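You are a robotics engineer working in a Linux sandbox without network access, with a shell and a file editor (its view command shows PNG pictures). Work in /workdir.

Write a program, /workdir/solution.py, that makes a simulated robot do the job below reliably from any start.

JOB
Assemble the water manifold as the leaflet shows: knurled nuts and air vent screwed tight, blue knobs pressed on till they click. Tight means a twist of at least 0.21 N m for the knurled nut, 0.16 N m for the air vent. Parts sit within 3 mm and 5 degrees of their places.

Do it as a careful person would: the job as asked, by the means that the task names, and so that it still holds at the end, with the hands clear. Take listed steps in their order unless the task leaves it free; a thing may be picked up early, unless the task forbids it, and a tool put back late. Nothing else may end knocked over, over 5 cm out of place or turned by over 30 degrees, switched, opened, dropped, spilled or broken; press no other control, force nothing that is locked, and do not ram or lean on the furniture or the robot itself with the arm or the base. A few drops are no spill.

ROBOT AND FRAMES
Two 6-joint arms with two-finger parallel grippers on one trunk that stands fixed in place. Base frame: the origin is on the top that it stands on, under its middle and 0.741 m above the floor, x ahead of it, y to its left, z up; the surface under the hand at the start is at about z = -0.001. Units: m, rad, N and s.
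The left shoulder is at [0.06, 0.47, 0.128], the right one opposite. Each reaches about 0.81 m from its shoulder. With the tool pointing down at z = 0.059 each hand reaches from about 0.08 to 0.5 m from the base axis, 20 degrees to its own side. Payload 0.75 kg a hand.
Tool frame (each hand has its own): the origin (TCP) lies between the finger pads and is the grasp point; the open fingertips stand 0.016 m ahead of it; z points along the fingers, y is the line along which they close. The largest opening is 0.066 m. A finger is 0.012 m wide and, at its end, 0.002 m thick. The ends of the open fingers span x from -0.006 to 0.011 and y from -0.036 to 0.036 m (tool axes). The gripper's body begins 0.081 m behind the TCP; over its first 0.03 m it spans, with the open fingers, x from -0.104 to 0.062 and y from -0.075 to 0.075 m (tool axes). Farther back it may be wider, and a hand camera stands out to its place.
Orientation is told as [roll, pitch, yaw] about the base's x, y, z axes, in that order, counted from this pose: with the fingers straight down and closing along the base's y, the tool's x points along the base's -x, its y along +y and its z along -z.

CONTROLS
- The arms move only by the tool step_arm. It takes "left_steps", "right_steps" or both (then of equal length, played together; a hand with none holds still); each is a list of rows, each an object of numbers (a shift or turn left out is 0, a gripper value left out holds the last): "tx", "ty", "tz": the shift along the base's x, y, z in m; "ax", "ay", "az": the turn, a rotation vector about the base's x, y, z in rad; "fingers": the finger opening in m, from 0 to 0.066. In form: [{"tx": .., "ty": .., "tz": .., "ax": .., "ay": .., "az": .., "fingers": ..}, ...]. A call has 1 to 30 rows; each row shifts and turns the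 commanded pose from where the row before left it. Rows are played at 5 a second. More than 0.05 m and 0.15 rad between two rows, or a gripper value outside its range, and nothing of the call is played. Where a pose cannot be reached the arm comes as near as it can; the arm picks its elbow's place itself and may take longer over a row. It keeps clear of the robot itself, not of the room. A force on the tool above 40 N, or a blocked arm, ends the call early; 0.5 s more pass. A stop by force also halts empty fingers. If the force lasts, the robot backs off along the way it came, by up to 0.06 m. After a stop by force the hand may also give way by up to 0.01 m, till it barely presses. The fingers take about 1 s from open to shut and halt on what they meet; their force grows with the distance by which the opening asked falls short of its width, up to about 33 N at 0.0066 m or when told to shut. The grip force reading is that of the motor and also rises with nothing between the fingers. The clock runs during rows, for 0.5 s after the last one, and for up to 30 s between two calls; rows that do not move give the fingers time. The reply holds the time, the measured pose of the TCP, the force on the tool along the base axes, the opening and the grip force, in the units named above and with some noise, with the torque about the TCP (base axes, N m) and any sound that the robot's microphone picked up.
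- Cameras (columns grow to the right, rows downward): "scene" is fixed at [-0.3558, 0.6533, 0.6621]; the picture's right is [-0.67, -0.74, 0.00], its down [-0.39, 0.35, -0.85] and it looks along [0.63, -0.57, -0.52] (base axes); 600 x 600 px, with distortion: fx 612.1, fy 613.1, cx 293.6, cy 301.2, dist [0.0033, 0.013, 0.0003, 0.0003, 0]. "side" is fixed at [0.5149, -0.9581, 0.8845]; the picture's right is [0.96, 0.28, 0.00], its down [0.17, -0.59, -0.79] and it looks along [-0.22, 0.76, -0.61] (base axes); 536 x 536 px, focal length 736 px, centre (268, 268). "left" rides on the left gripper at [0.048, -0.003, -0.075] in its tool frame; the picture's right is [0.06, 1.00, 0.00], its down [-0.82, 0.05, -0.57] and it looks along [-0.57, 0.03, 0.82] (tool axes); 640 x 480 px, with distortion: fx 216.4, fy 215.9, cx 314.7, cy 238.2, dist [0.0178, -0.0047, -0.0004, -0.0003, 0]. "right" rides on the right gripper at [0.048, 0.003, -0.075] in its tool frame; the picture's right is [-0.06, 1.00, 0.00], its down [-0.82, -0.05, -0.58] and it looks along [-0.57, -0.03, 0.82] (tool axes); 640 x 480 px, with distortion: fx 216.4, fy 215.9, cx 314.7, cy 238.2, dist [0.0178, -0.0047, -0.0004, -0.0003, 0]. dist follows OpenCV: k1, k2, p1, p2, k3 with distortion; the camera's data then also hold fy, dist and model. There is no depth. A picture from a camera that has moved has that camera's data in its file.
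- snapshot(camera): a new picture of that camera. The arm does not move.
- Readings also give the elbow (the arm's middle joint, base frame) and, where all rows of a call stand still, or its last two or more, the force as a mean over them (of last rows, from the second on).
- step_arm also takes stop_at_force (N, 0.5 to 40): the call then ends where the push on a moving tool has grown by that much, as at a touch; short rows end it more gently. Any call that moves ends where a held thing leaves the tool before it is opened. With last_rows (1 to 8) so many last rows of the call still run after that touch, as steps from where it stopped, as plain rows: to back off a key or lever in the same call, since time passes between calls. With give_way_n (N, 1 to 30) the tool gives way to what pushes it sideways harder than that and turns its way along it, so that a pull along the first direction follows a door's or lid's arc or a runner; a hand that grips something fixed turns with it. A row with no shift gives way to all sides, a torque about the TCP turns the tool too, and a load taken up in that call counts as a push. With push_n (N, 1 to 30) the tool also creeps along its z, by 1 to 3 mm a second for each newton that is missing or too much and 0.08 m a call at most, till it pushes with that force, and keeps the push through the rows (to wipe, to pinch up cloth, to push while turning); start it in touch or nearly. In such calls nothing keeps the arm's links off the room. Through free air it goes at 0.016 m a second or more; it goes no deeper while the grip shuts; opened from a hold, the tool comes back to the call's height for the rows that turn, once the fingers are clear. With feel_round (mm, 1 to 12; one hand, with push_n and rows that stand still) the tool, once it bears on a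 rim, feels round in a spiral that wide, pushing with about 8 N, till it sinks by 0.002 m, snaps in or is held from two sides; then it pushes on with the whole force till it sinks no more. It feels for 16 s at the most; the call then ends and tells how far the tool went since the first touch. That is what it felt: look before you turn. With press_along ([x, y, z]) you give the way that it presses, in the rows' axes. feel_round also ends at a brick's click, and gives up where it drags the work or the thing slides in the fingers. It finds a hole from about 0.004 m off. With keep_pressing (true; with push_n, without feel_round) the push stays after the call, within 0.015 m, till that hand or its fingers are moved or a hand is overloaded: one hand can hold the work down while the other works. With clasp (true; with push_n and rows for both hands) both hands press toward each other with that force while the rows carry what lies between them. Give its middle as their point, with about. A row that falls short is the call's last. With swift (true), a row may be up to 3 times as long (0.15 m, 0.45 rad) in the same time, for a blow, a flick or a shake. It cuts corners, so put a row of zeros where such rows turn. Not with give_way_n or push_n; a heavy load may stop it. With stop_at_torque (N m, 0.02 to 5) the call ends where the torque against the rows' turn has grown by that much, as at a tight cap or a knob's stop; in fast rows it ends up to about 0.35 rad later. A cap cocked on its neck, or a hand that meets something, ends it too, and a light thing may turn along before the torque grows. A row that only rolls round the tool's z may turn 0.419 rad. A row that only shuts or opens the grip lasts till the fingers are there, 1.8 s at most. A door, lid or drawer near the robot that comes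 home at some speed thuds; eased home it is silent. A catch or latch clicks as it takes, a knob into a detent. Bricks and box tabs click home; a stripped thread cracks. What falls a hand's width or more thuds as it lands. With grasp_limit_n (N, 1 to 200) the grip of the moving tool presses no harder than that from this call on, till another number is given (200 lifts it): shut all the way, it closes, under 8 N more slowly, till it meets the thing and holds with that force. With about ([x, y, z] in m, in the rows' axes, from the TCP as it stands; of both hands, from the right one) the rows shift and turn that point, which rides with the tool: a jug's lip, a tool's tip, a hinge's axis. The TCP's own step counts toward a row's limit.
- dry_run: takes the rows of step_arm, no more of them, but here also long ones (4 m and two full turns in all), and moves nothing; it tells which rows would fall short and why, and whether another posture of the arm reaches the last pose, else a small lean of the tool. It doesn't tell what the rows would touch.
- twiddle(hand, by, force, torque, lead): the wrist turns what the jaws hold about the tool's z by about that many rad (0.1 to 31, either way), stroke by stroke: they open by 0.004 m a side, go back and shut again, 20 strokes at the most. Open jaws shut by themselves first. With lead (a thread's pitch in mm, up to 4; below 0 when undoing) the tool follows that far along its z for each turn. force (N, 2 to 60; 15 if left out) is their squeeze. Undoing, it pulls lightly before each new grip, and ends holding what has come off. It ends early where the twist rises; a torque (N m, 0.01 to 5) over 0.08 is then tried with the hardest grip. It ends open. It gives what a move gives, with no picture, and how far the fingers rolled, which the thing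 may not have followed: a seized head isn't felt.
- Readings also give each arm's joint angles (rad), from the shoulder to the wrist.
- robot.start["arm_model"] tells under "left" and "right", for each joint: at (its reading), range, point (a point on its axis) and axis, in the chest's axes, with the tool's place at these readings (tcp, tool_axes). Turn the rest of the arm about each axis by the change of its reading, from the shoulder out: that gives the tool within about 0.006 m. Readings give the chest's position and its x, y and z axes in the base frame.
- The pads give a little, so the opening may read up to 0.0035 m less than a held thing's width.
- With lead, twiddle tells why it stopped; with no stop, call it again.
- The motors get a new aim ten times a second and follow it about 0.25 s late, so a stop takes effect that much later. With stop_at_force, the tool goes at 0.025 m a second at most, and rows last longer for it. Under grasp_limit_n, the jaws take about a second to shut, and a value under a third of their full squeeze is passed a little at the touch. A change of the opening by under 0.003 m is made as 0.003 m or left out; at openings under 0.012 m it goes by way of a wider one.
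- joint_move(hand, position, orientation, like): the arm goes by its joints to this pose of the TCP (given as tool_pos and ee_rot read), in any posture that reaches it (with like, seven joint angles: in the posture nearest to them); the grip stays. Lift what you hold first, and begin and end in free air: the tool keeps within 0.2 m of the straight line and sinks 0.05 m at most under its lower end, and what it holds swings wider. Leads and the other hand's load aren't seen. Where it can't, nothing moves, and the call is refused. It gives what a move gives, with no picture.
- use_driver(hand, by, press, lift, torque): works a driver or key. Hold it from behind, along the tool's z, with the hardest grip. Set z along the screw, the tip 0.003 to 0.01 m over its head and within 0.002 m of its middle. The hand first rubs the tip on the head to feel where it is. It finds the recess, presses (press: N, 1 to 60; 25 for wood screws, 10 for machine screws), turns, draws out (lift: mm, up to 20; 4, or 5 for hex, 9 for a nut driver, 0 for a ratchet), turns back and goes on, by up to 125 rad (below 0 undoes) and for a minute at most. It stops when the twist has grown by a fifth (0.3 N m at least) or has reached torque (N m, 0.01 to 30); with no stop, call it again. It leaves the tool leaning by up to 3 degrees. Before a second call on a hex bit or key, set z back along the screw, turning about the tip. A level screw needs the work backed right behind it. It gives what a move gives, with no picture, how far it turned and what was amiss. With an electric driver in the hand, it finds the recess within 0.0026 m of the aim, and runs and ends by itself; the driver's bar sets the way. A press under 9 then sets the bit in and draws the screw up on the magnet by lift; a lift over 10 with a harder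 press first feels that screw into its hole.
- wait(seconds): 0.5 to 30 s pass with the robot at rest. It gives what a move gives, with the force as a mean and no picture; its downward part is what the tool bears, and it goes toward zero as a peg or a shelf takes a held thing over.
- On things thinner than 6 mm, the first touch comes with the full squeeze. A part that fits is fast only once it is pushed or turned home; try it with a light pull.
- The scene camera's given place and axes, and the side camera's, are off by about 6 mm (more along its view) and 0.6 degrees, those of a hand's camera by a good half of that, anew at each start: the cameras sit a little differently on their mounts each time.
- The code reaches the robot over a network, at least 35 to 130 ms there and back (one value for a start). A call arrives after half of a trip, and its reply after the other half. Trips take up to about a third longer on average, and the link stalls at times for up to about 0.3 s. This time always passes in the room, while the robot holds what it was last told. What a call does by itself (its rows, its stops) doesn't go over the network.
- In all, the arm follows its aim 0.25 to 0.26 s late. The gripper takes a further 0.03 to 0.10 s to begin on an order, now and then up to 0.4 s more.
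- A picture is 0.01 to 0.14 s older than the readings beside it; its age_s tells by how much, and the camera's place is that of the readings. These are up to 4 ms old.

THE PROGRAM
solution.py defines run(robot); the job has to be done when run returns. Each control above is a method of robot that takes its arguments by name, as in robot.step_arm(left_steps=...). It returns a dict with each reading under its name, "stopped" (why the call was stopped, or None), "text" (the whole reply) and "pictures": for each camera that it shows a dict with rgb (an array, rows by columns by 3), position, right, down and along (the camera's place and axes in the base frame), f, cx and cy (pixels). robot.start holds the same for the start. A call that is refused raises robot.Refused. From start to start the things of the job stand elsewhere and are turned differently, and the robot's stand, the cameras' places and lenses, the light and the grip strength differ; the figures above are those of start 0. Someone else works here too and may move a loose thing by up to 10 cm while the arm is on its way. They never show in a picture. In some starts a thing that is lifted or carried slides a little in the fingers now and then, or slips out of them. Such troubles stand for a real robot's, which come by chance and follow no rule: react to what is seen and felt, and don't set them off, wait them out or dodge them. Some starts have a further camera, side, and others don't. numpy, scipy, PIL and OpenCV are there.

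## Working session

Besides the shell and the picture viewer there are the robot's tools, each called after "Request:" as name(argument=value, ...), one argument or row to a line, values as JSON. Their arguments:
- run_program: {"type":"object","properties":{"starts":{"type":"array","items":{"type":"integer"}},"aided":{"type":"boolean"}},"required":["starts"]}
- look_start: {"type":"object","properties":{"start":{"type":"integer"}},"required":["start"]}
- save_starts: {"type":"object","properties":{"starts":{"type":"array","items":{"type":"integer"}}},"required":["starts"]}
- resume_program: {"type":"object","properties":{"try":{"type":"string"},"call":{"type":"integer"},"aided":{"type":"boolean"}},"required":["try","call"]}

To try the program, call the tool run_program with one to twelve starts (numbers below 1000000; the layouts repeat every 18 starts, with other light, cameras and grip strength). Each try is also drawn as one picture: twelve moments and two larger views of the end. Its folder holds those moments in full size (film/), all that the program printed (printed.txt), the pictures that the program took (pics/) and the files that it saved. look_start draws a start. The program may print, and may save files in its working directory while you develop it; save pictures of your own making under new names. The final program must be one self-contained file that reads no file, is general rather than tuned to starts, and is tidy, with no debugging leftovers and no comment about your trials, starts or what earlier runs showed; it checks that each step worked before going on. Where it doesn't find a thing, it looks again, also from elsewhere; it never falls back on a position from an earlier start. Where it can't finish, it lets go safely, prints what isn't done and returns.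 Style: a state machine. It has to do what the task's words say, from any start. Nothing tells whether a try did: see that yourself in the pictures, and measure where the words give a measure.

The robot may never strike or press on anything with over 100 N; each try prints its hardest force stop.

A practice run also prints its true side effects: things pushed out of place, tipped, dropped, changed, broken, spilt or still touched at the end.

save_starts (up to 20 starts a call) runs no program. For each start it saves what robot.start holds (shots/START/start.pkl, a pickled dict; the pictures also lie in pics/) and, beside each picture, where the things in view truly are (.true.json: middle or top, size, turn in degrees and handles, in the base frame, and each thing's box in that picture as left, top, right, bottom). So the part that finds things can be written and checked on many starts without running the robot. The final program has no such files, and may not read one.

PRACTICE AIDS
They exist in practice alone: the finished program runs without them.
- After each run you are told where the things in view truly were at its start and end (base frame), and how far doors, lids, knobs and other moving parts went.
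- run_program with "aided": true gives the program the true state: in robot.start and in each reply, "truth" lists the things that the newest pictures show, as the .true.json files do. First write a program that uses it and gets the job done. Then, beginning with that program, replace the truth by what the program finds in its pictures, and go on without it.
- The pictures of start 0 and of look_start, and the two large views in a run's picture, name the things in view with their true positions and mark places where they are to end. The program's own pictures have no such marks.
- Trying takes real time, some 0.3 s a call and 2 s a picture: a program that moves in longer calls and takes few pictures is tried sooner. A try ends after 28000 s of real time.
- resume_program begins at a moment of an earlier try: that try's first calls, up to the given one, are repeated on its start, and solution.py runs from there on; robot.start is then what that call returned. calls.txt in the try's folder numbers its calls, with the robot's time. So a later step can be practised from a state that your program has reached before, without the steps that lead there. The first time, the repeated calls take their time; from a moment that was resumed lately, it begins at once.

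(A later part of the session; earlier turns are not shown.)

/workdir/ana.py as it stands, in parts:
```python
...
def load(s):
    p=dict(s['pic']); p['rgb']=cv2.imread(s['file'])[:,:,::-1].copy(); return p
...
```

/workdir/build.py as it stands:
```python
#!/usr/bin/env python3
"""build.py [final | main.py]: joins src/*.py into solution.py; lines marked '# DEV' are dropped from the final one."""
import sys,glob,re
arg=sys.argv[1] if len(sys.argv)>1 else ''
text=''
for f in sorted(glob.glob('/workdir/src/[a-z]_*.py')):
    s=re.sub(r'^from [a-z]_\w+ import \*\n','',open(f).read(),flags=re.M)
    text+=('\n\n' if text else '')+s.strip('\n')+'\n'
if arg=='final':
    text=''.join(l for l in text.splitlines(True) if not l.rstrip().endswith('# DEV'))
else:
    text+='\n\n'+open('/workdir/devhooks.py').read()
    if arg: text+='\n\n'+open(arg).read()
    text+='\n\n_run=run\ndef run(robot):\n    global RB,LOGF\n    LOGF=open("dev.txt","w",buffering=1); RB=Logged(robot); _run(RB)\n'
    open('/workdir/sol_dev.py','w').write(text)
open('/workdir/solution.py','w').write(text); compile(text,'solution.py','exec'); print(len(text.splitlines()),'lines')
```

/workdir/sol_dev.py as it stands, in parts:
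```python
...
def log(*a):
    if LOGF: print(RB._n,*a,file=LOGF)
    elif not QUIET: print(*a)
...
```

```bash
cd /workdir; cut -c1-150 runs/031_start1013/dev.txt | head -40
```

```text
2 start q6 0.541 aim 0.541 [279.9 -15.6 74.6] [0.26, -0.02, -0.02] [-3.9, -7.1, -3.4] w42.6 [0.271, -0.017, 0.065] 145.0 0
3 grip q6 0.541 aim 0.541 [280.1 -15.1 75.1] [-0.45, 0.08, -0.03] [3.6, 9.2, 6.4] w30.6 [0.271, -0.017, 0.065] 145.0 0
4  roll q6 0.541 aim 0.554 [280.1 -15.0 75.1] [0.23, -0.07, 0.11] [-1.7, -3.7, 0.7] w30.6 [0.271, -0.017, 0.065] 145.0 0
5  roll q6 0.545 aim 0.567 [280.1 -15.1 75.1] [0.06, 0.18, 0.33] [2.0, 2.9, 2.8] w30.6 [0.271, -0.017, 0.065] 145.0 0
6  roll q6 0.545 aim 0.580 [280.1 -15.1 75.1] [-0.23, 0.16, 0.42] [3.9, 5.9, 3.7] w30.6 [0.271, -0.017, 0.065] 145.0 0
7  roll q6 0.555 aim 0.593 [280.2 -15.0 75.1] [-0.33, 0.15, 0.41] [5.1, 8.9, 5.5] w30.9 [0.271, -0.017, 0.065] 145.0 0
8  roll q6 0.571 aim 0.606 [280.2 -15.0 75.0] [-0.27, 0.18, 0.44] [5.0, 10.9, 6.4] w30.9 [0.271, -0.017, 0.065] 145.0 0
9  roll q6 0.579 aim 0.619 [280.2 -15.0 75.1] [0.22, -0.17, 0.5] [-0.9, -2.0, 0.1] w30.9 [0.271, -0.017, 0.065] 145.0 0
10  roll q6 0.600 aim 0.632 [280.0 -15.2 75.1] [0.15, -0.18, 0.44] [-1.4, -4.7, 0.4] w30.9 [0.271, -0.017, 0.065] 145.0 0
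11  roll q6 0.614 aim 0.645 [280.1 -15.3 75.0] [-0.26, 0.13, 0.41] [2.6, 5.5, 2.7] w30.9 [0.271, -0.017, 0.065] 145.0 0
12  roll q6 0.627 aim 0.658 [280.2 -15.2 75.0] [-0.27, 0.13, 0.34] [4.3, 7.2, 3.6] w31.2 [0.271, -0.017, 0.065] 145.0 0
13 open q6 0.660 aim 0.658 [280.2 -16.0 75.7] [0.25, -0.04, 0.02] [-3.3, -8.3, -1.7] w43.2 [0.271, -0.017, 0.065] 145.0 0
16 grip q6 0.068 aim 0.068 [278.6 -15.5 75.4] [-0.23, 0.15, 0.02] [0.6, 2.5, 0.1] w30.9 [0.271, -0.017, 0.065] 145.0 0
17  roll q6 0.068 aim 0.081 [278.6 -15.5 75.5] [0.05, 0.12, 0.14] [-2.1, -4.0, -0.2] w30.9 [0.271, -0.017, 0.065] 145.0 0
18  roll q6 0.068 aim 0.094 [278.6 -15.5 75.5] [-0.01, 0.25, 0.31] [0.4, 1.2, -0.3] w30.9 [0.271, -0.017, 0.065] 145.0 0
19  roll q6 0.073 aim 0.107 [278.6 -15.5 75.5] [0.02, 0.17, 0.44] [-0.2, 0.4, 0.3] w30.9 [0.271, -0.017, 0.065] 145.0 0
20  roll q6 0.086 aim 0.120 [278.6 -15.4 75.5] [0.09, 0.05, 0.39] [-4.0, -6.9, -0.1] w30.9 [0.271, -0.017, 0.065] 145.0 0
21  roll q6 0.099 aim 0.133 [278.6 -15.5 75.5] [-0.27, 0.05, 0.42] [1.3, 0.3, 0.7] w30.9 [0.271, -0.017, 0.065] 145.0 0
22  roll q6 0.110 aim 0.146 [278.7 -15.3 75.5] [-0.14, 0.01, 0.4] [1.3, 1.5, 0.1] w31.2 [0.271, -0.017, 0.065] 145.0 0
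23  roll q6 0.131 aim 0.159 [278.7 -15.3 75.5] [-0.19, 0.0, 0.39] [-2.5, -2.9, -0.8] w31.2 [0.271, -0.017, 0.065] 145.0 0
24  roll q6 0.141 aim 0.172 [278.7 -15.3 75.5] [-0.21, 0.04, 0.37] [-1.7, -2.9, -0.8] w31.2 [0.271, -0.017, 0.065] 145.0 0
25  roll q6 0.154 aim 0.185 [278.8 -15.3 75.5] [-0.09, -0.03, 0.37] [-1.2, -4.2, -0.5] w31.2 [0.271, -0.017, 0.065] 145.0 0
26 open q6 0.180 aim 0.185 [279.2 -15.5 75.5] [-0.13, -0.01, 0.04] [-2.6, -2.6, -0.5] w43.2 [0.271, -0.017, 0.065] 145.0 0
29 grip q6 -0.401 aim -0.401 [277.4 -15.1 75.7] [-0.22, 0.05, 0.02] [-0.7, 0.6, -0.6] w31.2 [0.271, -0.017, 0.065] 145.0 0
30  roll q6 -0.401 aim -0.388 [277.4 -15.2 75.7] [-0.07, 0.2, 0.23] [0.0, 1.8, 0.4] w31.2 [0.271, -0.017, 0.065] 145.0 0
31  roll q6 -0.400 aim -0.375 [277.4 -15.2 75.7] [0.04, 0.16, 0.39] [-0.8, -0.6, 0.2] w31.2 [0.271, -0.017, 0.065] 145.0 0
32  roll q6 -0.391 aim -0.362 [277.5 -15.1 75.7] [0.03, 0.08, 0.38] [-0.6, -0.6, 0.0] w31.2 [0.271, -0.017, 0.065] 145.0 0
33  roll q6 -0.379 aim -0.349 [277.5 -15.1 75.8] [-0.14, 0.08, 0.36] [0.6, 1.8, -0.8] w31.2 [0.271, -0.017, 0.065] 145.0 0
34  roll q6 -0.361 aim -0.336 [277.5 -14.9 75.8] [-0.27, 0.07, 0.32] [0.9, 3.0, 0.7] w31.2 [0.271, -0.017, 0.065] 145.0 0
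35  roll q6 -0.351 aim -0.323 [277.5 -14.8 75.7] [-0.2, 0.18, 0.35] [3.0, 9.4, 3.5] w31.2 [0.271, -0.017, 0.065] 145.0 0
36  roll q6 -0.335 aim -0.310 [277.5 -14.8 75.7] [-0.03, 0.15, 0.3] [2.4, 6.4, 0.5] w31.2 [0.271, -0.017, 0.065] 145.0 0
37  roll q6 -0.323 aim -0.297 [277.5 -14.7 75.7] [-0.24, 0.05, 0.25] [3.0, 10.3, 6.1] w31.2 [0.271, -0.017, 0.065] 145.0 0
38  roll q6 -0.307 aim -0.284 [277.6 -14.8 75.7] [0.21, -0.31, 0.3] [-1.7, -1.9, -0.1] w31.2 [0.271, -0.017, 0.065] 145.0 0
39 open q6 -0.288 aim -0.284 [277.6 -15.7 75.4] [0.23, -0.04, 0.08] [-2.5, -3.8, -2.7] w43.2 [0.271, -0.017, 0.065] 145.0 0
```

```bash
cd /workdir && python3 build.py final && cmp solution.py final_a.py && echo same; wc -l solution.py; cat src/g_job.py
```

```text
1880 lines
same
1880 solution.py
from f_plan import *


# ---------------------------------------------------------------- the job

class State(Enum):
    ORIENT = auto()
    SURVEY = auto()
    CHOOSE = auto()
    APPROACH = auto()
    PICK = auto()
    SET_ASIDE = auto()
    PUT_ON = auto()
    PRESS_HOME = auto()
    SCREW = auto()
    TIGHTEN = auto()
    CHECK = auto()
    TAKE_OFF = auto()
    RECOVER = auto()
    RETREAT = auto()
    END = auto()


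def hand_pose(x, y, z, yaw=0, lean=0):
    """The tool at a place, turned to the left and leaning its fingers forward by so many degrees."""
    return shifted(spin(EZ, yaw * DEG) @ spin(EY, -lean * DEG) @ frame(TOOL_DOWN), [x, y, z])


class Job:
    """The state machine: each state is a method that does its step, checks it and names the next state."""

    MOST_STEPS, MOST_SETBACKS = 400, 8

    def __init__(self, robot):
        self.link, self.bench = Link(robot), Bench()
        self.arms = [Arm(self.link, side) for side in ("left", "right")]
        self.move = self.held = self.seat = self.level = None
        self.setbacks, self.fastened = 0, False

    def run(self):
        state = State.ORIENT
        for steps_left in reversed(range(self.MOST_STEPS)):
            patience = min(steps_left - 2, self.MOST_SETBACKS - self.setbacks)
            if patience < (-1 if state is State.RECOVER else 0):
                state = State.RETREAT
            trace(self, state)  # DEV
            try:
                state = getattr(self, state.name.lower())()
            except (Trouble, ValueError, LookupError) as trouble:
                print(f"{state.name.lower()}: {trouble}")
                log("TROUBLE", trouble, "" if isinstance(trouble, Trouble) else __import__("traceback").format_exc())  # DEV
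                self.setbacks += 1
                state = {State.ORIENT: State.ORIENT, State.RETREAT: State.END}.get(state, State.RECOVER)
            if state is State.END:
                break
        for seat in self.bench.open_seats:
            print(f"Not done: the {seat.kind.name} at {seat.middle[1] / MM:+.0f} mm along the bar.")
        if not self.bench.open_seats:
            print("The manifold is assembled.")

    # ---- helpers

    def relief(self):
        return Relief(self.bench, self.arms)

    @staticmethod
    def parking_pose(arm):
        return inverse(arm.board) @ hand_pose(0.25, 0.42 * arm.sign, 0.25, -30 * arm.sign)

    @staticmethod
    def lookouts(arm):
        """Poses from which the hand's camera takes in the whole bar."""
        places = (0.2, 0.07, 0), (0.19, 0.06, -16), (0.26, 0.05, 0), (0.17, 0.14, -10), (0.24, 0.16, 10)
        return [inverse(arm.board) @ hand_pose(x, y * arm.sign, 0.24, 0, lean) for x, y, lean in places]

    def use(self, arm):
        """Parks the arm at work, unless it is this one."""
        if self.arm is not arm:
            self.travel(self.parking_pose(self.arm))
            arm.expect_bar(self.arm.bar)
        self.arm = arm

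    def travel(self, goal):
        load = [hull_of(solid)[::2] for solid in self.held.solids] if self.held else []
        self.arm.follow(route(self.arm, self.relief(), goal, load))

    def rise(self, by):
        self.arm.glide(shifted(self.arm.pose, by * EZ), 15 * MM)

    def draw_back(self):
        """Lifts the fingertips above all that can stand on the bar."""
        self.rise(max(0.118 - carry(self.arm.pose, TIP * EZ)[2], 5 * MM))

    def lower_to(self, goal, side=0.8 * MM):
        """Comes down on the goal from straight above."""
        above = self.arm.pose[2, 3] - goal[2, 3]
        for height in mm(45, 22, 6):
            if above > height + 3 * MM:
                self.arm.glide(shifted(goal, height * EZ), 12 * MM)
        if above > 3 * MM:
            self.arm.glide(goal)
        self.arm.settle(goal, side)

    def carried(self):
        return self.held.moved(self.arm.pose)

    def look(self):
        load = self.carried().solids if self.held else []
        picture = self.arm.look(self.bench.shape, self.bench.loose_solids() + load)
        if picture.bar is not None:
            self.bench.bar = picture.bar
        note("cam", (self.arm.side, picture.camera, self.arm.mount, self.bench.bar, len(self.bench.fitted)))  # DEV
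        return picture

    def look_at_bar(self):
        """A picture that shows the bar; if it has left its place, seeks it from above before it complains."""
        arm = self.arm
        for _ in range(2):
            picture = self.look()
            if picture.bar is not None:
                return picture
            keep(picture, "nobar", None, 1)  # DEV
            arm.doubt_bar(4 * MM)
        for lookout in self.lookouts(arm):
            self.travel(lookout)
            if arm.find_bar(self.bench.shape):
                self.bench.bar = arm.bar
                break
        raise Trouble("the bar is not where it was")

    def check_hold(self, picture):
        """Sees how the held part sits between the fingers now; whether that is about as planned."""
        part = fit_held(picture, self.carried(), self.arm.pose)
        keep(picture, "held")  # DEV
        if not part:
            return False
        before = self.held  # DEV
        self.held = part.moved(inverse(self.arm.pose))
        log("  held %.2f" % picture.fits[-1].score, fmt(self.held.middle), "change", fmt(self.held.middle - before.middle), "%.1f" % (angle_about(EY, before.axis, self.held.axis) / DEG), versus(part))  # DEV
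        return angle(self.held.moved(self.move.release).axis, self.move.goal.axis) < 20 * DEG

    def give_up_hold(self):
        """Changes the move so that the held part is put down again, and shuns the grasp that it came from."""
        self.bench.shunned.append(self.move.grasp)
        aside = self.planner(self.move.part).aside(self.move.holds_with(self.held))
        if aside:
            self.move = aside
        else:
            self.move.turn_back()
        log("  instead", show(self.move))  # DEV

    def tool_for(self, goal):
        """The tool's pose, near the planned one, that has the held part at the goal."""
        tool = self.move.release
        axis = self.held.moved(tool).axis
        if angle(axis, goal.axis) > 3 * DEG:
            tool = frame(swing(axis, goal.axis)) @ tool
        return shifted(tool, goal.middle - self.held.moved(tool).middle)

    def holds(self, kind):
        return abs(self.arm.opening - kind.grip_width) < 3 * MM

    def let_go(self, opening):
        self.held = None
        self.arm.grip(opening)

    def upright_hold(self, level, pinch=PINCH, turned=0.0):
        """The pose in which the hand, headed as it is or turned on, takes the part on the seat from straight above."""
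        part = self.bench.at_level(self.seat, level)
        headed = frame(frames_along(EZ, -self.arm.pose[:3, 0]), part.middle) @ spin(EZ, -turned)
        return headed @ tool_on(part.kind, 0, pinch)

    def look_at_seat(self):
        """The part as it sits on the seat, or None; then that viewpoint is shunned."""
        bench, kind = self.bench, self.seat.kind
        bench.loose.append(bench.at_level(self.seat, kind.loose_z))
        try:
            lookout = Holds(self.arm, self.relief(), bench, bench.at_level(self.seat, 0.121), 25 * MM, True).poses[0]
            self.travel(lookout)
            picture = self.look_at_bar()
        finally:
            bench.loose.pop()
        part = fit_seated(picture, bench.at_level(self.seat, kind.home_z), bench.fixed_solids)
        keep(picture, "check")  # DEV
        if not part:
            bench.shunned.append(lookout)
        return part

    def planner(self, part):
        return Planner(self.bench, self.arms, part, self.bench.seats_for(part.kind))

    # ---- states

    def orient(self):
        """Each arm finds its fingers and the board in its camera's pictures."""
        boards = []
        for arm, other in (self.arms[::-1], self.arms):
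            other.swing_to(self.parking_pose(other))
            self.arm = arm
            arm.grip(WIDE_OPEN)
            for lookout in self.lookouts(arm):
                arm.swing_to(lookout)
                if arm.find_board(self.bench.shape, boards):
                    boards.append(arm.board)
                    break
            else:
                raise Trouble(f"the {arm.side} hand does not see the manifold")
        return State.SURVEY

    def survey(self):
        """Both hands look over their halves of the bench; after a setback, from other places."""
        pictures, turned = [], (0, -25, 25)[self.setbacks % 3]
        for arm in sorted(self.arms, key=lambda arm: arm is not self.arm):
            self.use(arm)
            arm.grip(WIDE_OPEN)
            arm.doubt_bar(2 * MM)
            nearest, y = max(-0.12, 0.19 - arm.board[0, 3]), (0.13, 0.2)[self.setbacks % 2] * arm.sign
            for x, lean in ((max(nearest, -0.06), 0), (nearest, -22), (0.02, 22)):
                pose = hand_pose(x, y, 0.2, turned, lean)
                if strain(arm, pose[None]) + self.relief().crowding(pose[None], HAND_BODY) < 100:
                    self.travel(pose)
                    pictures.append(self.look() if pictures else self.look_at_bar())
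        self.bench.take_stock(pictures)
        for part in self.bench.loose: log("  found", part.kind.name, fmt(part.middle), round(part.tilt / DEG), versus(part), part.info)  # DEV
        return State.CHOOSE

    def choose(self):
        """Takes up the leaflet's next step."""
        self.seat = None
        if not self.bench.open_seats:
            return State.RETREAT
        kind = self.bench.open_seats[0].kind
        parts = sorted((part for part in self.bench.loose if part.kind is kind), key=lambda part: -part.certainty)
        moves = [self.planner(part).best_move() for part in parts[:len(self.bench.seats_for(kind))]]
        self.move = min(filter(None, moves), key=lambda move: move.rank, default=None)
        if not self.move:
            raise Trouble(f"no {kind.name} is in {'reach' if moves else 'sight'}")
        return State.APPROACH

    def approach(self):
        """Looks at the part from just above the grasp, since it may have been moved."""
        for _ in range(4):
            move = self.move
            log("  move", show(move))  # DEV
            self.use(move.arm)
            self.arm.grip(WIDE_OPEN)
            self.travel(shifted(move.grasp, HOVER * EZ))
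            picture = self.look()
            part = self.bench.find_again(picture, move.part)
            keep(picture, "hover", None, 1)  # DEV
            self.move = part and self.planner(part).best_move()
            if not self.move:
                raise Trouble(f"the {move.part.kind.name} is not where it was")
            step = gap(move.grasp, self.move.grasp)
            if self.move.arm is move.arm and length(step[:3]) < 10 * MM and length(step[3:]) < 18 * DEG:
                return State.PICK
        raise Trouble(f"the {part.kind.name} is not seen clearly")

    def pick(self):
        arm, move, kind = self.arm, self.move, self.move.part.kind
        arm.grip(move.opening)
        self.lower_to(move.grasp)
        part = move.part.moved(inverse(arm.pose))
        arm.grip(0)
        log("  width %.1f" % (arm.opening / MM), arm.reading("gripper_force"), fmt(part.middle))  # DEV
        if not self.holds(kind):
            self.bench.shunned.append(move.grasp)
            arm.grip(move.opening)
            raise Trouble(f"the fingers missed the {kind.name}")
        self.bench.loose.remove(move.part)
        self.held = Part(kind, part.middle * [1, 0, 1], unit(part.axis * [1, 0, 1]))
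        self.rise(HOVER - 5 * MM)
        return State.PUT_ON if move.seat else State.SET_ASIDE

    def set_aside(self):
        """Puts the part down on a spot that is seen to be free."""
        for _ in range(3):
            move = self.move
            self.travel(shifted(self.tool_for(move.goal), HOVER * EZ))
            picture = self.look()
            as_planned = self.check_hold(picture)
            self.bench.review(picture, move.goal.middle, load=self.carried().solids)
            if as_planned and all(length(part.middle - move.goal.middle) > 40 * MM for part in self.bench.loose):
                break
            self.give_up_hold()
        self.setbacks += move.goal is move.part
        self.lower_to(shifted(self.tool_for(move.goal), 4 * MM * EZ), 2 * MM)
        self.arm.glide(shifted(self.tool_for(move.goal), -0.5 * MM * EZ), 4 * MM, in_free_air=False)
        self.let_go(move.release_opening)
        self.bench.loose.append(move.goal)
        self.rise(HOVER - 5 * MM)
        return State.CHOOSE

    def put_on(self):
        """Lines the part up over its port by sight and lowers it; where it stands on a rim, feels it in."""
        arm, kind = self.arm, self.held.kind
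        self.seat, self.level, self.fastened, self.link.heard = self.move.seat, kind.loose_z, False, ""

        def tool_at(level):
            return self.tool_for(self.bench.at_level(self.seat, level))

        self.travel(tool_at(kind.clear_z + 16 * MM))
        for _ in range(3):
            if not self.check_hold(self.look_at_bar()):
                self.give_up_hold()
                raise Trouble(f"the {kind.name} sits badly in the fingers")
            goal = tool_at(kind.clear_z + 6 * MM)
            step = gap(arm.pose, goal)
            arm.glide(goal, 8 * MM)
            if length(step[:2]) < 4 * MM and length(step[3:]) < 4 * DEG:
                break
        if kind is NUT and arm.settle(goal, 1.5 * MM, 4 * MM) < 2.5 * MM:
            goal = tool_at(kind.loose_z + 15 * MM)
            arm.glide(goal, 6 * MM)
        if arm.settle(goal, height=3.5 * MM) > 2 * MM:
            raise Trouble(f"the {kind.name} does not line up")
        arm.glide(tool_at(kind.loose_z - 1.5 * MM), 5 * MM, in_free_air=False)
        for attempt in range(2):
            proud = self.carried().middle - self.bench.at_level(self.seat, kind.loose_z).middle
            log("  proud", fmt(proud), arm.reading("contact_force"))  # DEV
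            if attempt or proud[2] < 2.2 * MM or length(proud[:2]) > 4 * MM:
                break
            arm.press(4, 6, feel_round=3)
        if proud[2] > 5 * MM:
            raise Trouble(f"the {kind.name} does not go on")
        straight = angle(arm.pose[:3, 2], -EZ) < 6 * DEG
        if straight and not kind.torque:
            return State.PRESS_HOME
        self.let_go(kind.grip_width + 12 * MM)
        return State.SCREW if straight else State.CHECK

    def press_home(self):
        """Presses a knob by its sides; an insert is held lightly, so that the fingertips bear on its flange."""
        arm, kind = self.arm, self.seat.kind
        if not self.held or length(gap(arm.pose, self.upright_hold(self.level))[:2]) > 2.5 * MM:
            self.let_go(kind.grip_width + 16 * MM)
            self.lower_to(self.upright_hold(self.level))
        arm.grip(0, 6 if kind is INSERT else 200)
        flange_home = self.upright_hold(kind.home_z - 3 * MM)[2, 3]
        for force in (25, 30, 30) if kind is INSERT else (22, 27, 30):
            arm.press(force)
            log("  press", force, fmt(arm.pose[:3, 3] - self.upright_hold(kind.home_z)[:3, 3]), self.link.heard)  # DEV
            if arm.pose[2, 3] < flange_home if kind is INSERT else "snap" in self.link.heard:
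                break
        self.fastened = kind is INSERT or "snap" in self.link.heard or self.level < kind.home_z + MM
        self.let_go(max(arm.opening, kind.grip_width) + 12 * MM)
        return State.CHECK

    def screw(self):
        """Runs the part down stroke by stroke till it binds; one that bound too high is first backed off."""
        arm, kind = self.arm, self.seat.kind
        opening = kind.grip_width + 12 * MM
        arm.grip(opening)
        self.lower_to(self.upright_hold(self.level, ROLLING_PINCH), 1.2 * MM)
        first, last = rolling_range(arm, self.relief())
        strokes = [(first, last, kind.home_z, 18, 0.1)] * int(36 / max(last - first, 1) + 1)
        if self.fastened:
            strokes.insert(0, (last, first, kind.loose_z, 200, 0.4))
        self.fastened = False
        for start, end, level, force, torque in strokes:
            arm.roll(start - arm.rolled)
            arm.grip(0, force)
            if not self.holds(kind):
                break
            hold = self.upright_hold(level, ROLLING_PINCH)
            arm.rest_at(hold)
            stopped = arm.roll(end - arm.rolled, 0.25, stop_at_torque=torque)
            log("  stroke %.2f" % (arm.rolled - start), stopped[-70:-45], "w %.1f" % (arm.opening / MM), fmt(arm.pose[:3, 3] - hold[:3, 3]), arm.reading("contact_force"), arm.reading("wrist_torque")[2])  # DEV
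            bound = "torque" in stopped and end > start
            if not self.holds(kind) or length(gap(arm.pose, hold)[:2]) > (6 if bound else 4) * MM:
                break
            arm.grip(opening)
            if bound:
                return State.TIGHTEN
        arm.grip(opening)
        return State.CHECK

    def tighten(self):
        """Takes the part hard in the middle of the pads and turns on in small steps, watching the wrist's twist."""
        arm, kind = self.arm, self.seat.kind
        left_to_turn, twists = 0.45, [0]
        lacking = max(arm.rolled + left_to_turn - rolling_range(arm, self.relief())[1], 0)
        self.lower_to(self.upright_hold(kind.home_z, turned=-lacking), 1.2 * MM)
        arm.grip(0)
        while self.holds(kind) and left_to_turn > 0 and min(twists[-2:]) < kind.torque + 0.06:
            step = 0.025 if twists[-1] < kind.torque - 0.03 else 0.013
            if arm.roll(step):
                break
            left_to_turn -= step
            twists.append(arm.reading("wrist_torque")[2])
            self.fastened |= min(twists[-2:]) >= kind.torque
        print(f"{kind.name}: twisted with {min(twists[-2:]):.2f} N m")
        log("  tighten", *twists[1:], "w %.1f" % (arm.opening / MM))  # DEV
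        arm.grip(kind.grip_width + 12 * MM)
        return State.CHECK

    def check(self):
        """Draws back and sees how the part sits on its port; if it is not seen, looks from another side too."""
        arm, bench, seat, kind = self.arm, self.bench, self.seat, self.seat.kind
        for each in self.arms:
            each.doubt_bar(0.5 * MM)
        self.draw_back()
        arm.grip(WIDE_OPEN)
        part = self.look_at_seat() or self.look_at_seat()
        if not part:
            self.seat = None
            raise Trouble(f"the {kind.name} is not on its port")
        self.level = carry(inverse(bench.bar), part.middle)[2]
        if self.fastened and self.level < (kind.home_z + kind.loose_z) / 2 and part.tilt < 5 * DEG:
            bench.fill(seat)
            self.setbacks = 0
            return State.CHOOSE
        self.setbacks += 1
        if kind.torque:
            return State.SCREW
        if part.tilt < 7 * DEG or (kind is INSERT and not self.fastened):
            return State.PRESS_HOME
        bench.loose.append(part)
        return State.TAKE_OFF

    def take_off(self):
        """Goes for a part that has jammed at a slant, to lift it off and put it on anew."""
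        self.move = self.planner(self.bench.loose[-1]).best_move()
        if not self.move:
            raise Trouble(f"the jammed {self.bench.loose.pop().kind.name} is out of reach")
        self.use(self.move.arm)
        self.travel(shifted(self.move.grasp, 40 * MM * EZ))
        return State.PICK

    def recover(self):
        """Tries again with what the hand still holds, now and then from a fresh grasp; else looks anew."""
        arm = self.arm
        arm.take_aim()
        if self.held and self.holds(self.held.kind):
            self.rise(35 * MM)
            if self.setbacks % 3 == 0:
                self.give_up_hold()
            return State.PUT_ON if self.move.seat else State.SET_ASIDE
        self.let_go(min(max(arm.opening + 10 * MM, 30 * MM), WIDE_OPEN))
        if self.seat:
            return State.CHECK
        if arm.pose[2, 3] < 0.06:
            self.rise(50 * MM)
        return State.SURVEY

    def retreat(self):
        """Puts back what the hand holds and takes the hand clear."""
        if self.held:
            self.give_up_hold()
            self.set_aside()
        elif self.seat:
            self.draw_back()
        self.travel(self.parking_pose(self.arm))
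        return State.END


def run(robot):
    Job(robot).run()
```

```bash
cd /workdir && grep -n "torque" src/*.py | grep -v g_job | head -20; cat ed.py; grep -h "tighten " runs/030*/printed.txt 2>/dev/null | head -30; ls -d */ | head -30
```

```text
src/b_things.py:97:    torque: float       # the wrist's reading at which it is well tight; none for a push fit
src/b_things.py:164:              levels=mm(87, 80.7, 73.3), torque=0)
src/b_things.py:168:           levels=mm(104, 68.3, 64), torque=0.32)
src/b_things.py:174:            levels=mm(90.5, 82.7, 78), torque=0.27)
src/b_things.py:178:            levels=mm(105.5, 100, 93.8), torque=0)
def sub(f,a,b):
    s=open(f).read(); assert s.count(a)==1,(f,a,s.count(a)); open(f,'w').write(s.replace(a,b))
def between(f,a,b,new):
    s=open(f).read(); i=s.index(a); j=s.index(b,i) if b else len(s); open(f,'w').write(s[:i]+new+s[j:])
A,B,C,D,E,F,G=['/workdir/src/'+n+'.py' for n in 'a_geometry b_things c_vision d_parts e_arm f_plan g_job'.split()]
__pycache__/
exp/
pics/
runs/
shots/
src/
src_bak_019/
src_bak_022/
src_bak_023/
src_bak_028/
src_bak_029/
start0/
v/
```

```bash
cd /workdir && ls runs | tail -15; grep -h "  tighten" runs/030*/printed.txt runs/028*/printed.txt | head -60; ls runs/030_start1004
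```

```text
029_start1007
029_start1008
029_start1009
029_start1010
029_start1011
030_start1004
030_start1005
030_start1007
030_start1012
030_start1013
030_start1014
030_start1015
030_start1016
030_start1017
031_start1013
calls.txt
dbg
dev.txt
film
film.png
log.pkl
pics
printed.txt
solution.py
```

```bash
cd /workdir && grep -h "  tighten" runs/030*/dev.txt runs/028*/dev.txt | head -70 | cut -c1-200
```

```text
233   tighten 0.12 0.09 0.13 0.13 0.1 0.1 0.16 0.23 0.22 0.22 0.29 0.32 0.34 0.33 0.31 0.38 0.37 0.41 0.44 w 30.2
299   tighten 0.09 0.14 0.12 0.14 0.16 0.19 0.17 0.14 0.06 0.18 0.23 0.24 0.25 0.33 0.35 0.36 0.42 0.45 w 30.2
380   tighten 0.29 0.28 0.31 0.35 0.37 0.34 0.41 0.37 0.44 0.36 0.35 0.36 0.32 0.37 0.31 0.31 0.33 0.3 0.29 0.34 0.27 0.27 0.25 0.16 0.16 0.1 0.09 w 30.6
453   tighten 0.06 0.07 0.06 0.12 0.14 0.14 0.16 0.18 0.17 0.25 0.28 0.3 0.27 0.33 0.33 0.32 0.39 0.35 0.42 0.4 w 30.2
522   tighten 0.26 0.29 0.28 0.28 0.3 0.27 0.34 0.31 0.29 0.34 0.33 w 28.4
279   tighten -0.01 0.05 0.04 0.09 0.09 0.11 0.13 0.14 0.09 0.14 0.16 0.22 0.29 0.33 0.35 0.33 0.31 0.43 0.44 w 30.4
344   tighten 0.17 0.2 0.26 0.33 0.33 0.36 0.34 0.32 0.37 0.39 0.44 w 30.4
398   tighten 0.29 0.37 0.39 0.44 w 30.4
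454   tighten 0.21 0.27 0.33 0.37 0.4 0.4 w 30.4
516   tighten 0.19 0.25 0.28 0.3 0.28 0.29 0.34 0.3 0.33 0.27 0.32 0.33 0.32 0.35 0.36 w 28.9
190   tighten 0.3 0.37 0.39 0.38 w 30.6
237   tighten 0.28 0.4 0.4 w 30.3
285   tighten 0.33 0.42 0.49 w 30.3
370   tighten 0.06 0.08 0.13 0.2 0.08 0.19 0.03 0.14 0.24 0.21 0.24 0.35 0.29 0.37 0.41 0.39 w 30.3
438   tighten 0.15 0.16 0.2 0.13 0.21 0.25 0.18 0.17 0.24 0.3 0.3 0.3 0.31 0.35 0.35 w 28.6
269   tighten 0.32 0.37 0.39 0.42 w 30.4
324   tighten 0.29 0.41 0.45 w 30.4
382   tighten 0.21 0.31 0.33 0.35 0.42 0.41 w 30.4
435   tighten 0.33 0.4 0.42 w 30.4
509   tighten 0.16 0.18 0.14 0.2 0.2 0.22 0.25 0.25 0.29 0.28 0.28 0.28 0.29 0.34 0.32 0.31 0.32 0.35 0.33 w 28.8
183   tighten 0.35 0.34 0.36 0.4 0.43 w 30.3
236   tighten 0.35 0.32 0.4 0.37 0.48 0.44 w 30.3
289   tighten 0.27 0.36 0.36 0.41 0.4 w 30.3
341   tighten 0.32 0.59 0.57 w 30.6
395   tighten 0.32 0.34 0.4 w 28.5
284   tighten 0.32 0.38 0.36 0.4 0.5 w 30.4
378   tighten 0.17 0.33 0.27 0.33 0.35 0.4 0.34 0.43 0.4 w 30.4
433   tighten 0.25 0.36 0.38 0.43 w 30.4
506   tighten 0.15 0.32 0.36 0.35 0.39 0.42 w 30.4
601   tighten 0.29 0.31 0.3 0.31 0.33 0.31 0.35 0.36 w 28.7
184   tighten 0.3 0.32 0.37 0.43 0.44 w 30.5
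236   tighten 0.29 0.37 0.45 0.42 w 30.5
288   tighten 0.29 0.38 0.38 w 30.5
346   tighten 0.28 0.37 0.41 0.37 0.38 0.41 w 30.5
411   tighten 0.2 0.21 0.36 0.36 w 28.6
228   tighten 0.05 0.05 0.1 0.11 0.13 0.16 0.17 0.16 0.21 0.25 0.29 0.36 0.37 0.4 0.43 w 30.4
280   tighten 0.29 0.33 0.34 0.39 0.43 w 30.4
335   tighten 0.32 0.39 0.44 w 30.4
391   tighten 0.23 0.26 0.36 0.38 0.43 w 30.4
465   tighten 0.21 0.21 0.19 0.31 0.27 0.3 0.32 0.27 0.34 0.32 0.32 0.37 0.36 w 28.6
217   tighten 0.16 0.21 0.24 0.31 0.33 0.32 0.39 0.41 w 30.4
271   tighten 0.17 0.25 0.27 0.34 0.35 0.42 0.39 w 30.4
344   tighten 0.29 0.36 0.41 0.46 w 30.4
422   tighten 0.2 0.29 0.35 0.44 0.39 w 30.4
491   tighten 0.08 0.14 0.15 0.22 0.24 0.25 0.26 0.27 0.25 0.27 0.28 0.29 0.28 0.3 0.33 0.34 w 28.5
250   tighten 0.13 0.21 0.16 0.18 0.23 0.31 0.32 0.34 0.37 0.35 0.38 0.41 w 30.4
321   tighten 0.04 0.05 0.07 0.07 0.11 0.13 0.11 0.14 0.15 0.18 0.19 0.27 0.27 0.32 0.34 0.33 0.38 0.38 w 30.4
372   tighten 0.29 0.42 0.45 w 30.4
424   tighten 0.34 0.42 0.47 w 30.4
492   tighten 0.33 0.36 w 28.5
244   tighten 0.13 0.2 0.26 0.3 0.35 0.38 0.4 w 30.4
301   tighten 0.28 0.3 0.33 0.35 0.33 0.38 0.39 w 30.4
351   tighten 0.35 0.4 0.38 w 30.4
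413   tighten 0.26 0.33 0.32 0.35 0.3 0.4 0.35 0.36 0.41 0.41 w 30.4
487   tighten 0.13 0.14 0.15 0.15 0.17 0.24 0.25 0.26 0.24 0.33 0.3 0.31 0.31 0.32 0.35 0.37 w 28.5
271   tighten 0.2 0.19 0.19 0.22 0.25 0.25 0.2 0.15 0.12 0.1 0.17 0.24 0.29 0.31 0.31 0.38 0.36 0.39 0.41 w 30.4
320   tighten 0.25 0.39 0.41 w 30.4
375   tighten 0.26 0.37 0.32 0.34 0.36 0.41 0.38 w 30.4
455   tighten 0.24 0.32 0.32 0.39 0.4 w 30.4
538   tighten 0.15 0.16 0.19 0.23 0.24 0.23 0.2 0.25 0.24 0.19 0.31 0.29 0.24 0.27 0.26 0.31 0.34 0.3 0.31 0.3 0.4 0.33 w 28.7
179   tighten 0.16 0.31 0.28 0.31 0.36 0.34 0.43 0.4 w 30.4
236   tighten 0.19 0.24 0.3 0.31 0.33 0.4 0.4 w 30.4
293   tighten 0.24 0.36 0.33 0.43 0.39 w 30.4
348   tighten 0.21 0.35 0.38 0.35 0.37 0.42 0.44 w 30.4
430   tighten 0.11 0.14 0.21 0.19 0.26 0.14 0.27 0.29 0.27 0.31 0.3 0.29 0.27 0.3 0.26 0.3 0.33 0.32 0.37 0.3 0.31 0.33 0.31 0.3 0.34 0.38 w 28.5
276   tighten 0.21 0.41 0.4 w 30.4
337   tighten 0.11 0.25 0.32 0.37 0.42 0.46 w 30.4
393   tighten 0.28 0.45 0.47 w 30.4
520   tighten 0.2 0.22 0.21 0.28 0.37 0.38 0.38 w 30.4
822   tighten 0.21 0.21 0.21 0.23 0.24 0.29 0.29 0.29 0.33 0.34 w 28.6
```

```bash
cd /workdir; grep -il "crack" runs/0[23]*/calls.txt runs/0[23]*/dev.txt runs/0[23]*/printed.txt 2>/dev/null | head; sed -n '/ 3[5-9][0-9] \|^3[5-9][0-9] /p' runs/030_start1004/dev.txt | cut -c1-220 | head -30; python3 - <<'E'
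import pickle
L=pickle.load(open('/workdir/runs/030_start1004/log.pkl','rb'))
print(type(L), len(L))
import collections
if isinstance(L,dict):
    print({k:len(v) for k,v in L.items()})
else:
    print(L[0].keys() if isinstance(L[0],dict) else [type(x) for x in L[0]])
E
```

```text
19   see right bar 0.70 n 386 [-2.8 -1.9 -1.9 | -0.1 0.2 0.0]
53   see left bar 0.66 n 359 [-0.2 -0.4 -0.3 | -0.0 -0.0 0.0]
65   see left bar 0.70 n 373 [0.0 0.4 -0.0 | -0.0 0.0 -0.0]
92 == APPROACH t215 real 350 cpu 25
94 == PICK t222 real 357 cpu 27
102 == PUT_ON t234 real 368 cpu 27
107 == PRESS_HOME t246 real 382 cpu 27
350   stroke 2.88 e grew by the amount aske w 31.0 [-0.6 1.1 0.5] [ 1.  -0.1 -0.7] 0.04
351 == TIGHTEN t695 real 1230 cpu 44
351     settle [2.9 0.9 -0.5 | -0.2 0.3 0.0]
352     settle [0.2 0.6 -0.7 | -0.1 -0.0 0.1]
380   tighten 0.29 0.28 0.31 0.35 0.37 0.34 0.41 0.37 0.44 0.36 0.35 0.36 0.32 0.37 0.31 0.31 0.33 0.3 0.29 0.34 0.27 0.27 0.25 0.16 0.16 0.1 0.09 w 30.6
381 == CHECK t719 real 1335 cpu 44
383   route 8 crowd 2
385   see right bar 0.60 n 477 [-1.0 -1.2 -0.5 | 0.1 -0.3 0.4]
385   see right board 0.97 n 187 [-0.1 -0.1 -0.2 | 0.0 -0.0 -0.1]
385   CHECK knurled nut 0.75 like 0.73 up 0.1 1 err[-0.2 0.8 -0.2] t1/0
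385 == CHOOSE t725 real 1339 cpu 45
385 == APPROACH t725 real 1339 cpu 45
385   move l ed nut [127.8 257.1 7.9] t0 -> seat -20 cost 2.6 pitch 0 lean 0/0 open 48
385   route 33 crowd 0
387   route 15 crowd 0
390   see left bar 0.00 n 0 [0.0 0.0 0.0 | 0.0 0.0 0.0]
390   see left board 0.99 n 132 [-0.4 -0.3 -0.1 | 0.0 -0.0 0.0]
390   again q 0.97 e 0.59 shows 1.00 err[-1.2 1.6 -0.0] t0/0
390 == PICK t738 real 1348 cpu 46
395     settle [0.3 -0.6 -0.5 | 0.0 -0.2 0.1]
396   width 30.2 30.0 [2.5 -0.1 14.0]
397 == PUT_ON t748 real 1357 cpu 46
397   route 34 crowd 8
<class 'tuple'> 4Traceback (most recent call last):
  File "<stdin>", line 8, in <module>
TypeError: 'int' object is not iterable
```

```bash
cd /workdir && cat exp/y2.py | head -40
```

```text
import sys; sys.path.insert(0,'/workdir/exp')
from off import *
d='runs/'+sys.argv[1]; a,b=map(int,sys.argv[2:4]); kind=sys.argv[4] if len(sys.argv)>4 else 'nut'
for n,name,kw,r in ana.readlog(d):
    if name!='step_arm' or not a<=n<=b: continue
    side=[k for k in kw if k.endswith('_steps')][0][:-6]; P=np.array(r[side+'_tool_pos'])
    T=[t for t in r['truth'] if t['name'][-3:]==kind]; t=min(T,key=lambda t:length((np.array(t['centre'])-P)*[1,1,.5]))
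    B=[(t['centre'][:2],t['yaw']) for t in r['truth'] if t['name']=='manifold bar']
    print(n,side[0],'q6 %.3f'%r[side+'_joint angles'][6],fmt(P),'T',r[side+'_wrist_torque'][2],'F',r[side+'_contact_force'],'w%.1f'%(r[side+'_width']/MM),t['centre'][:2],t['yaw'],*B,r.get('heard') or '')
```

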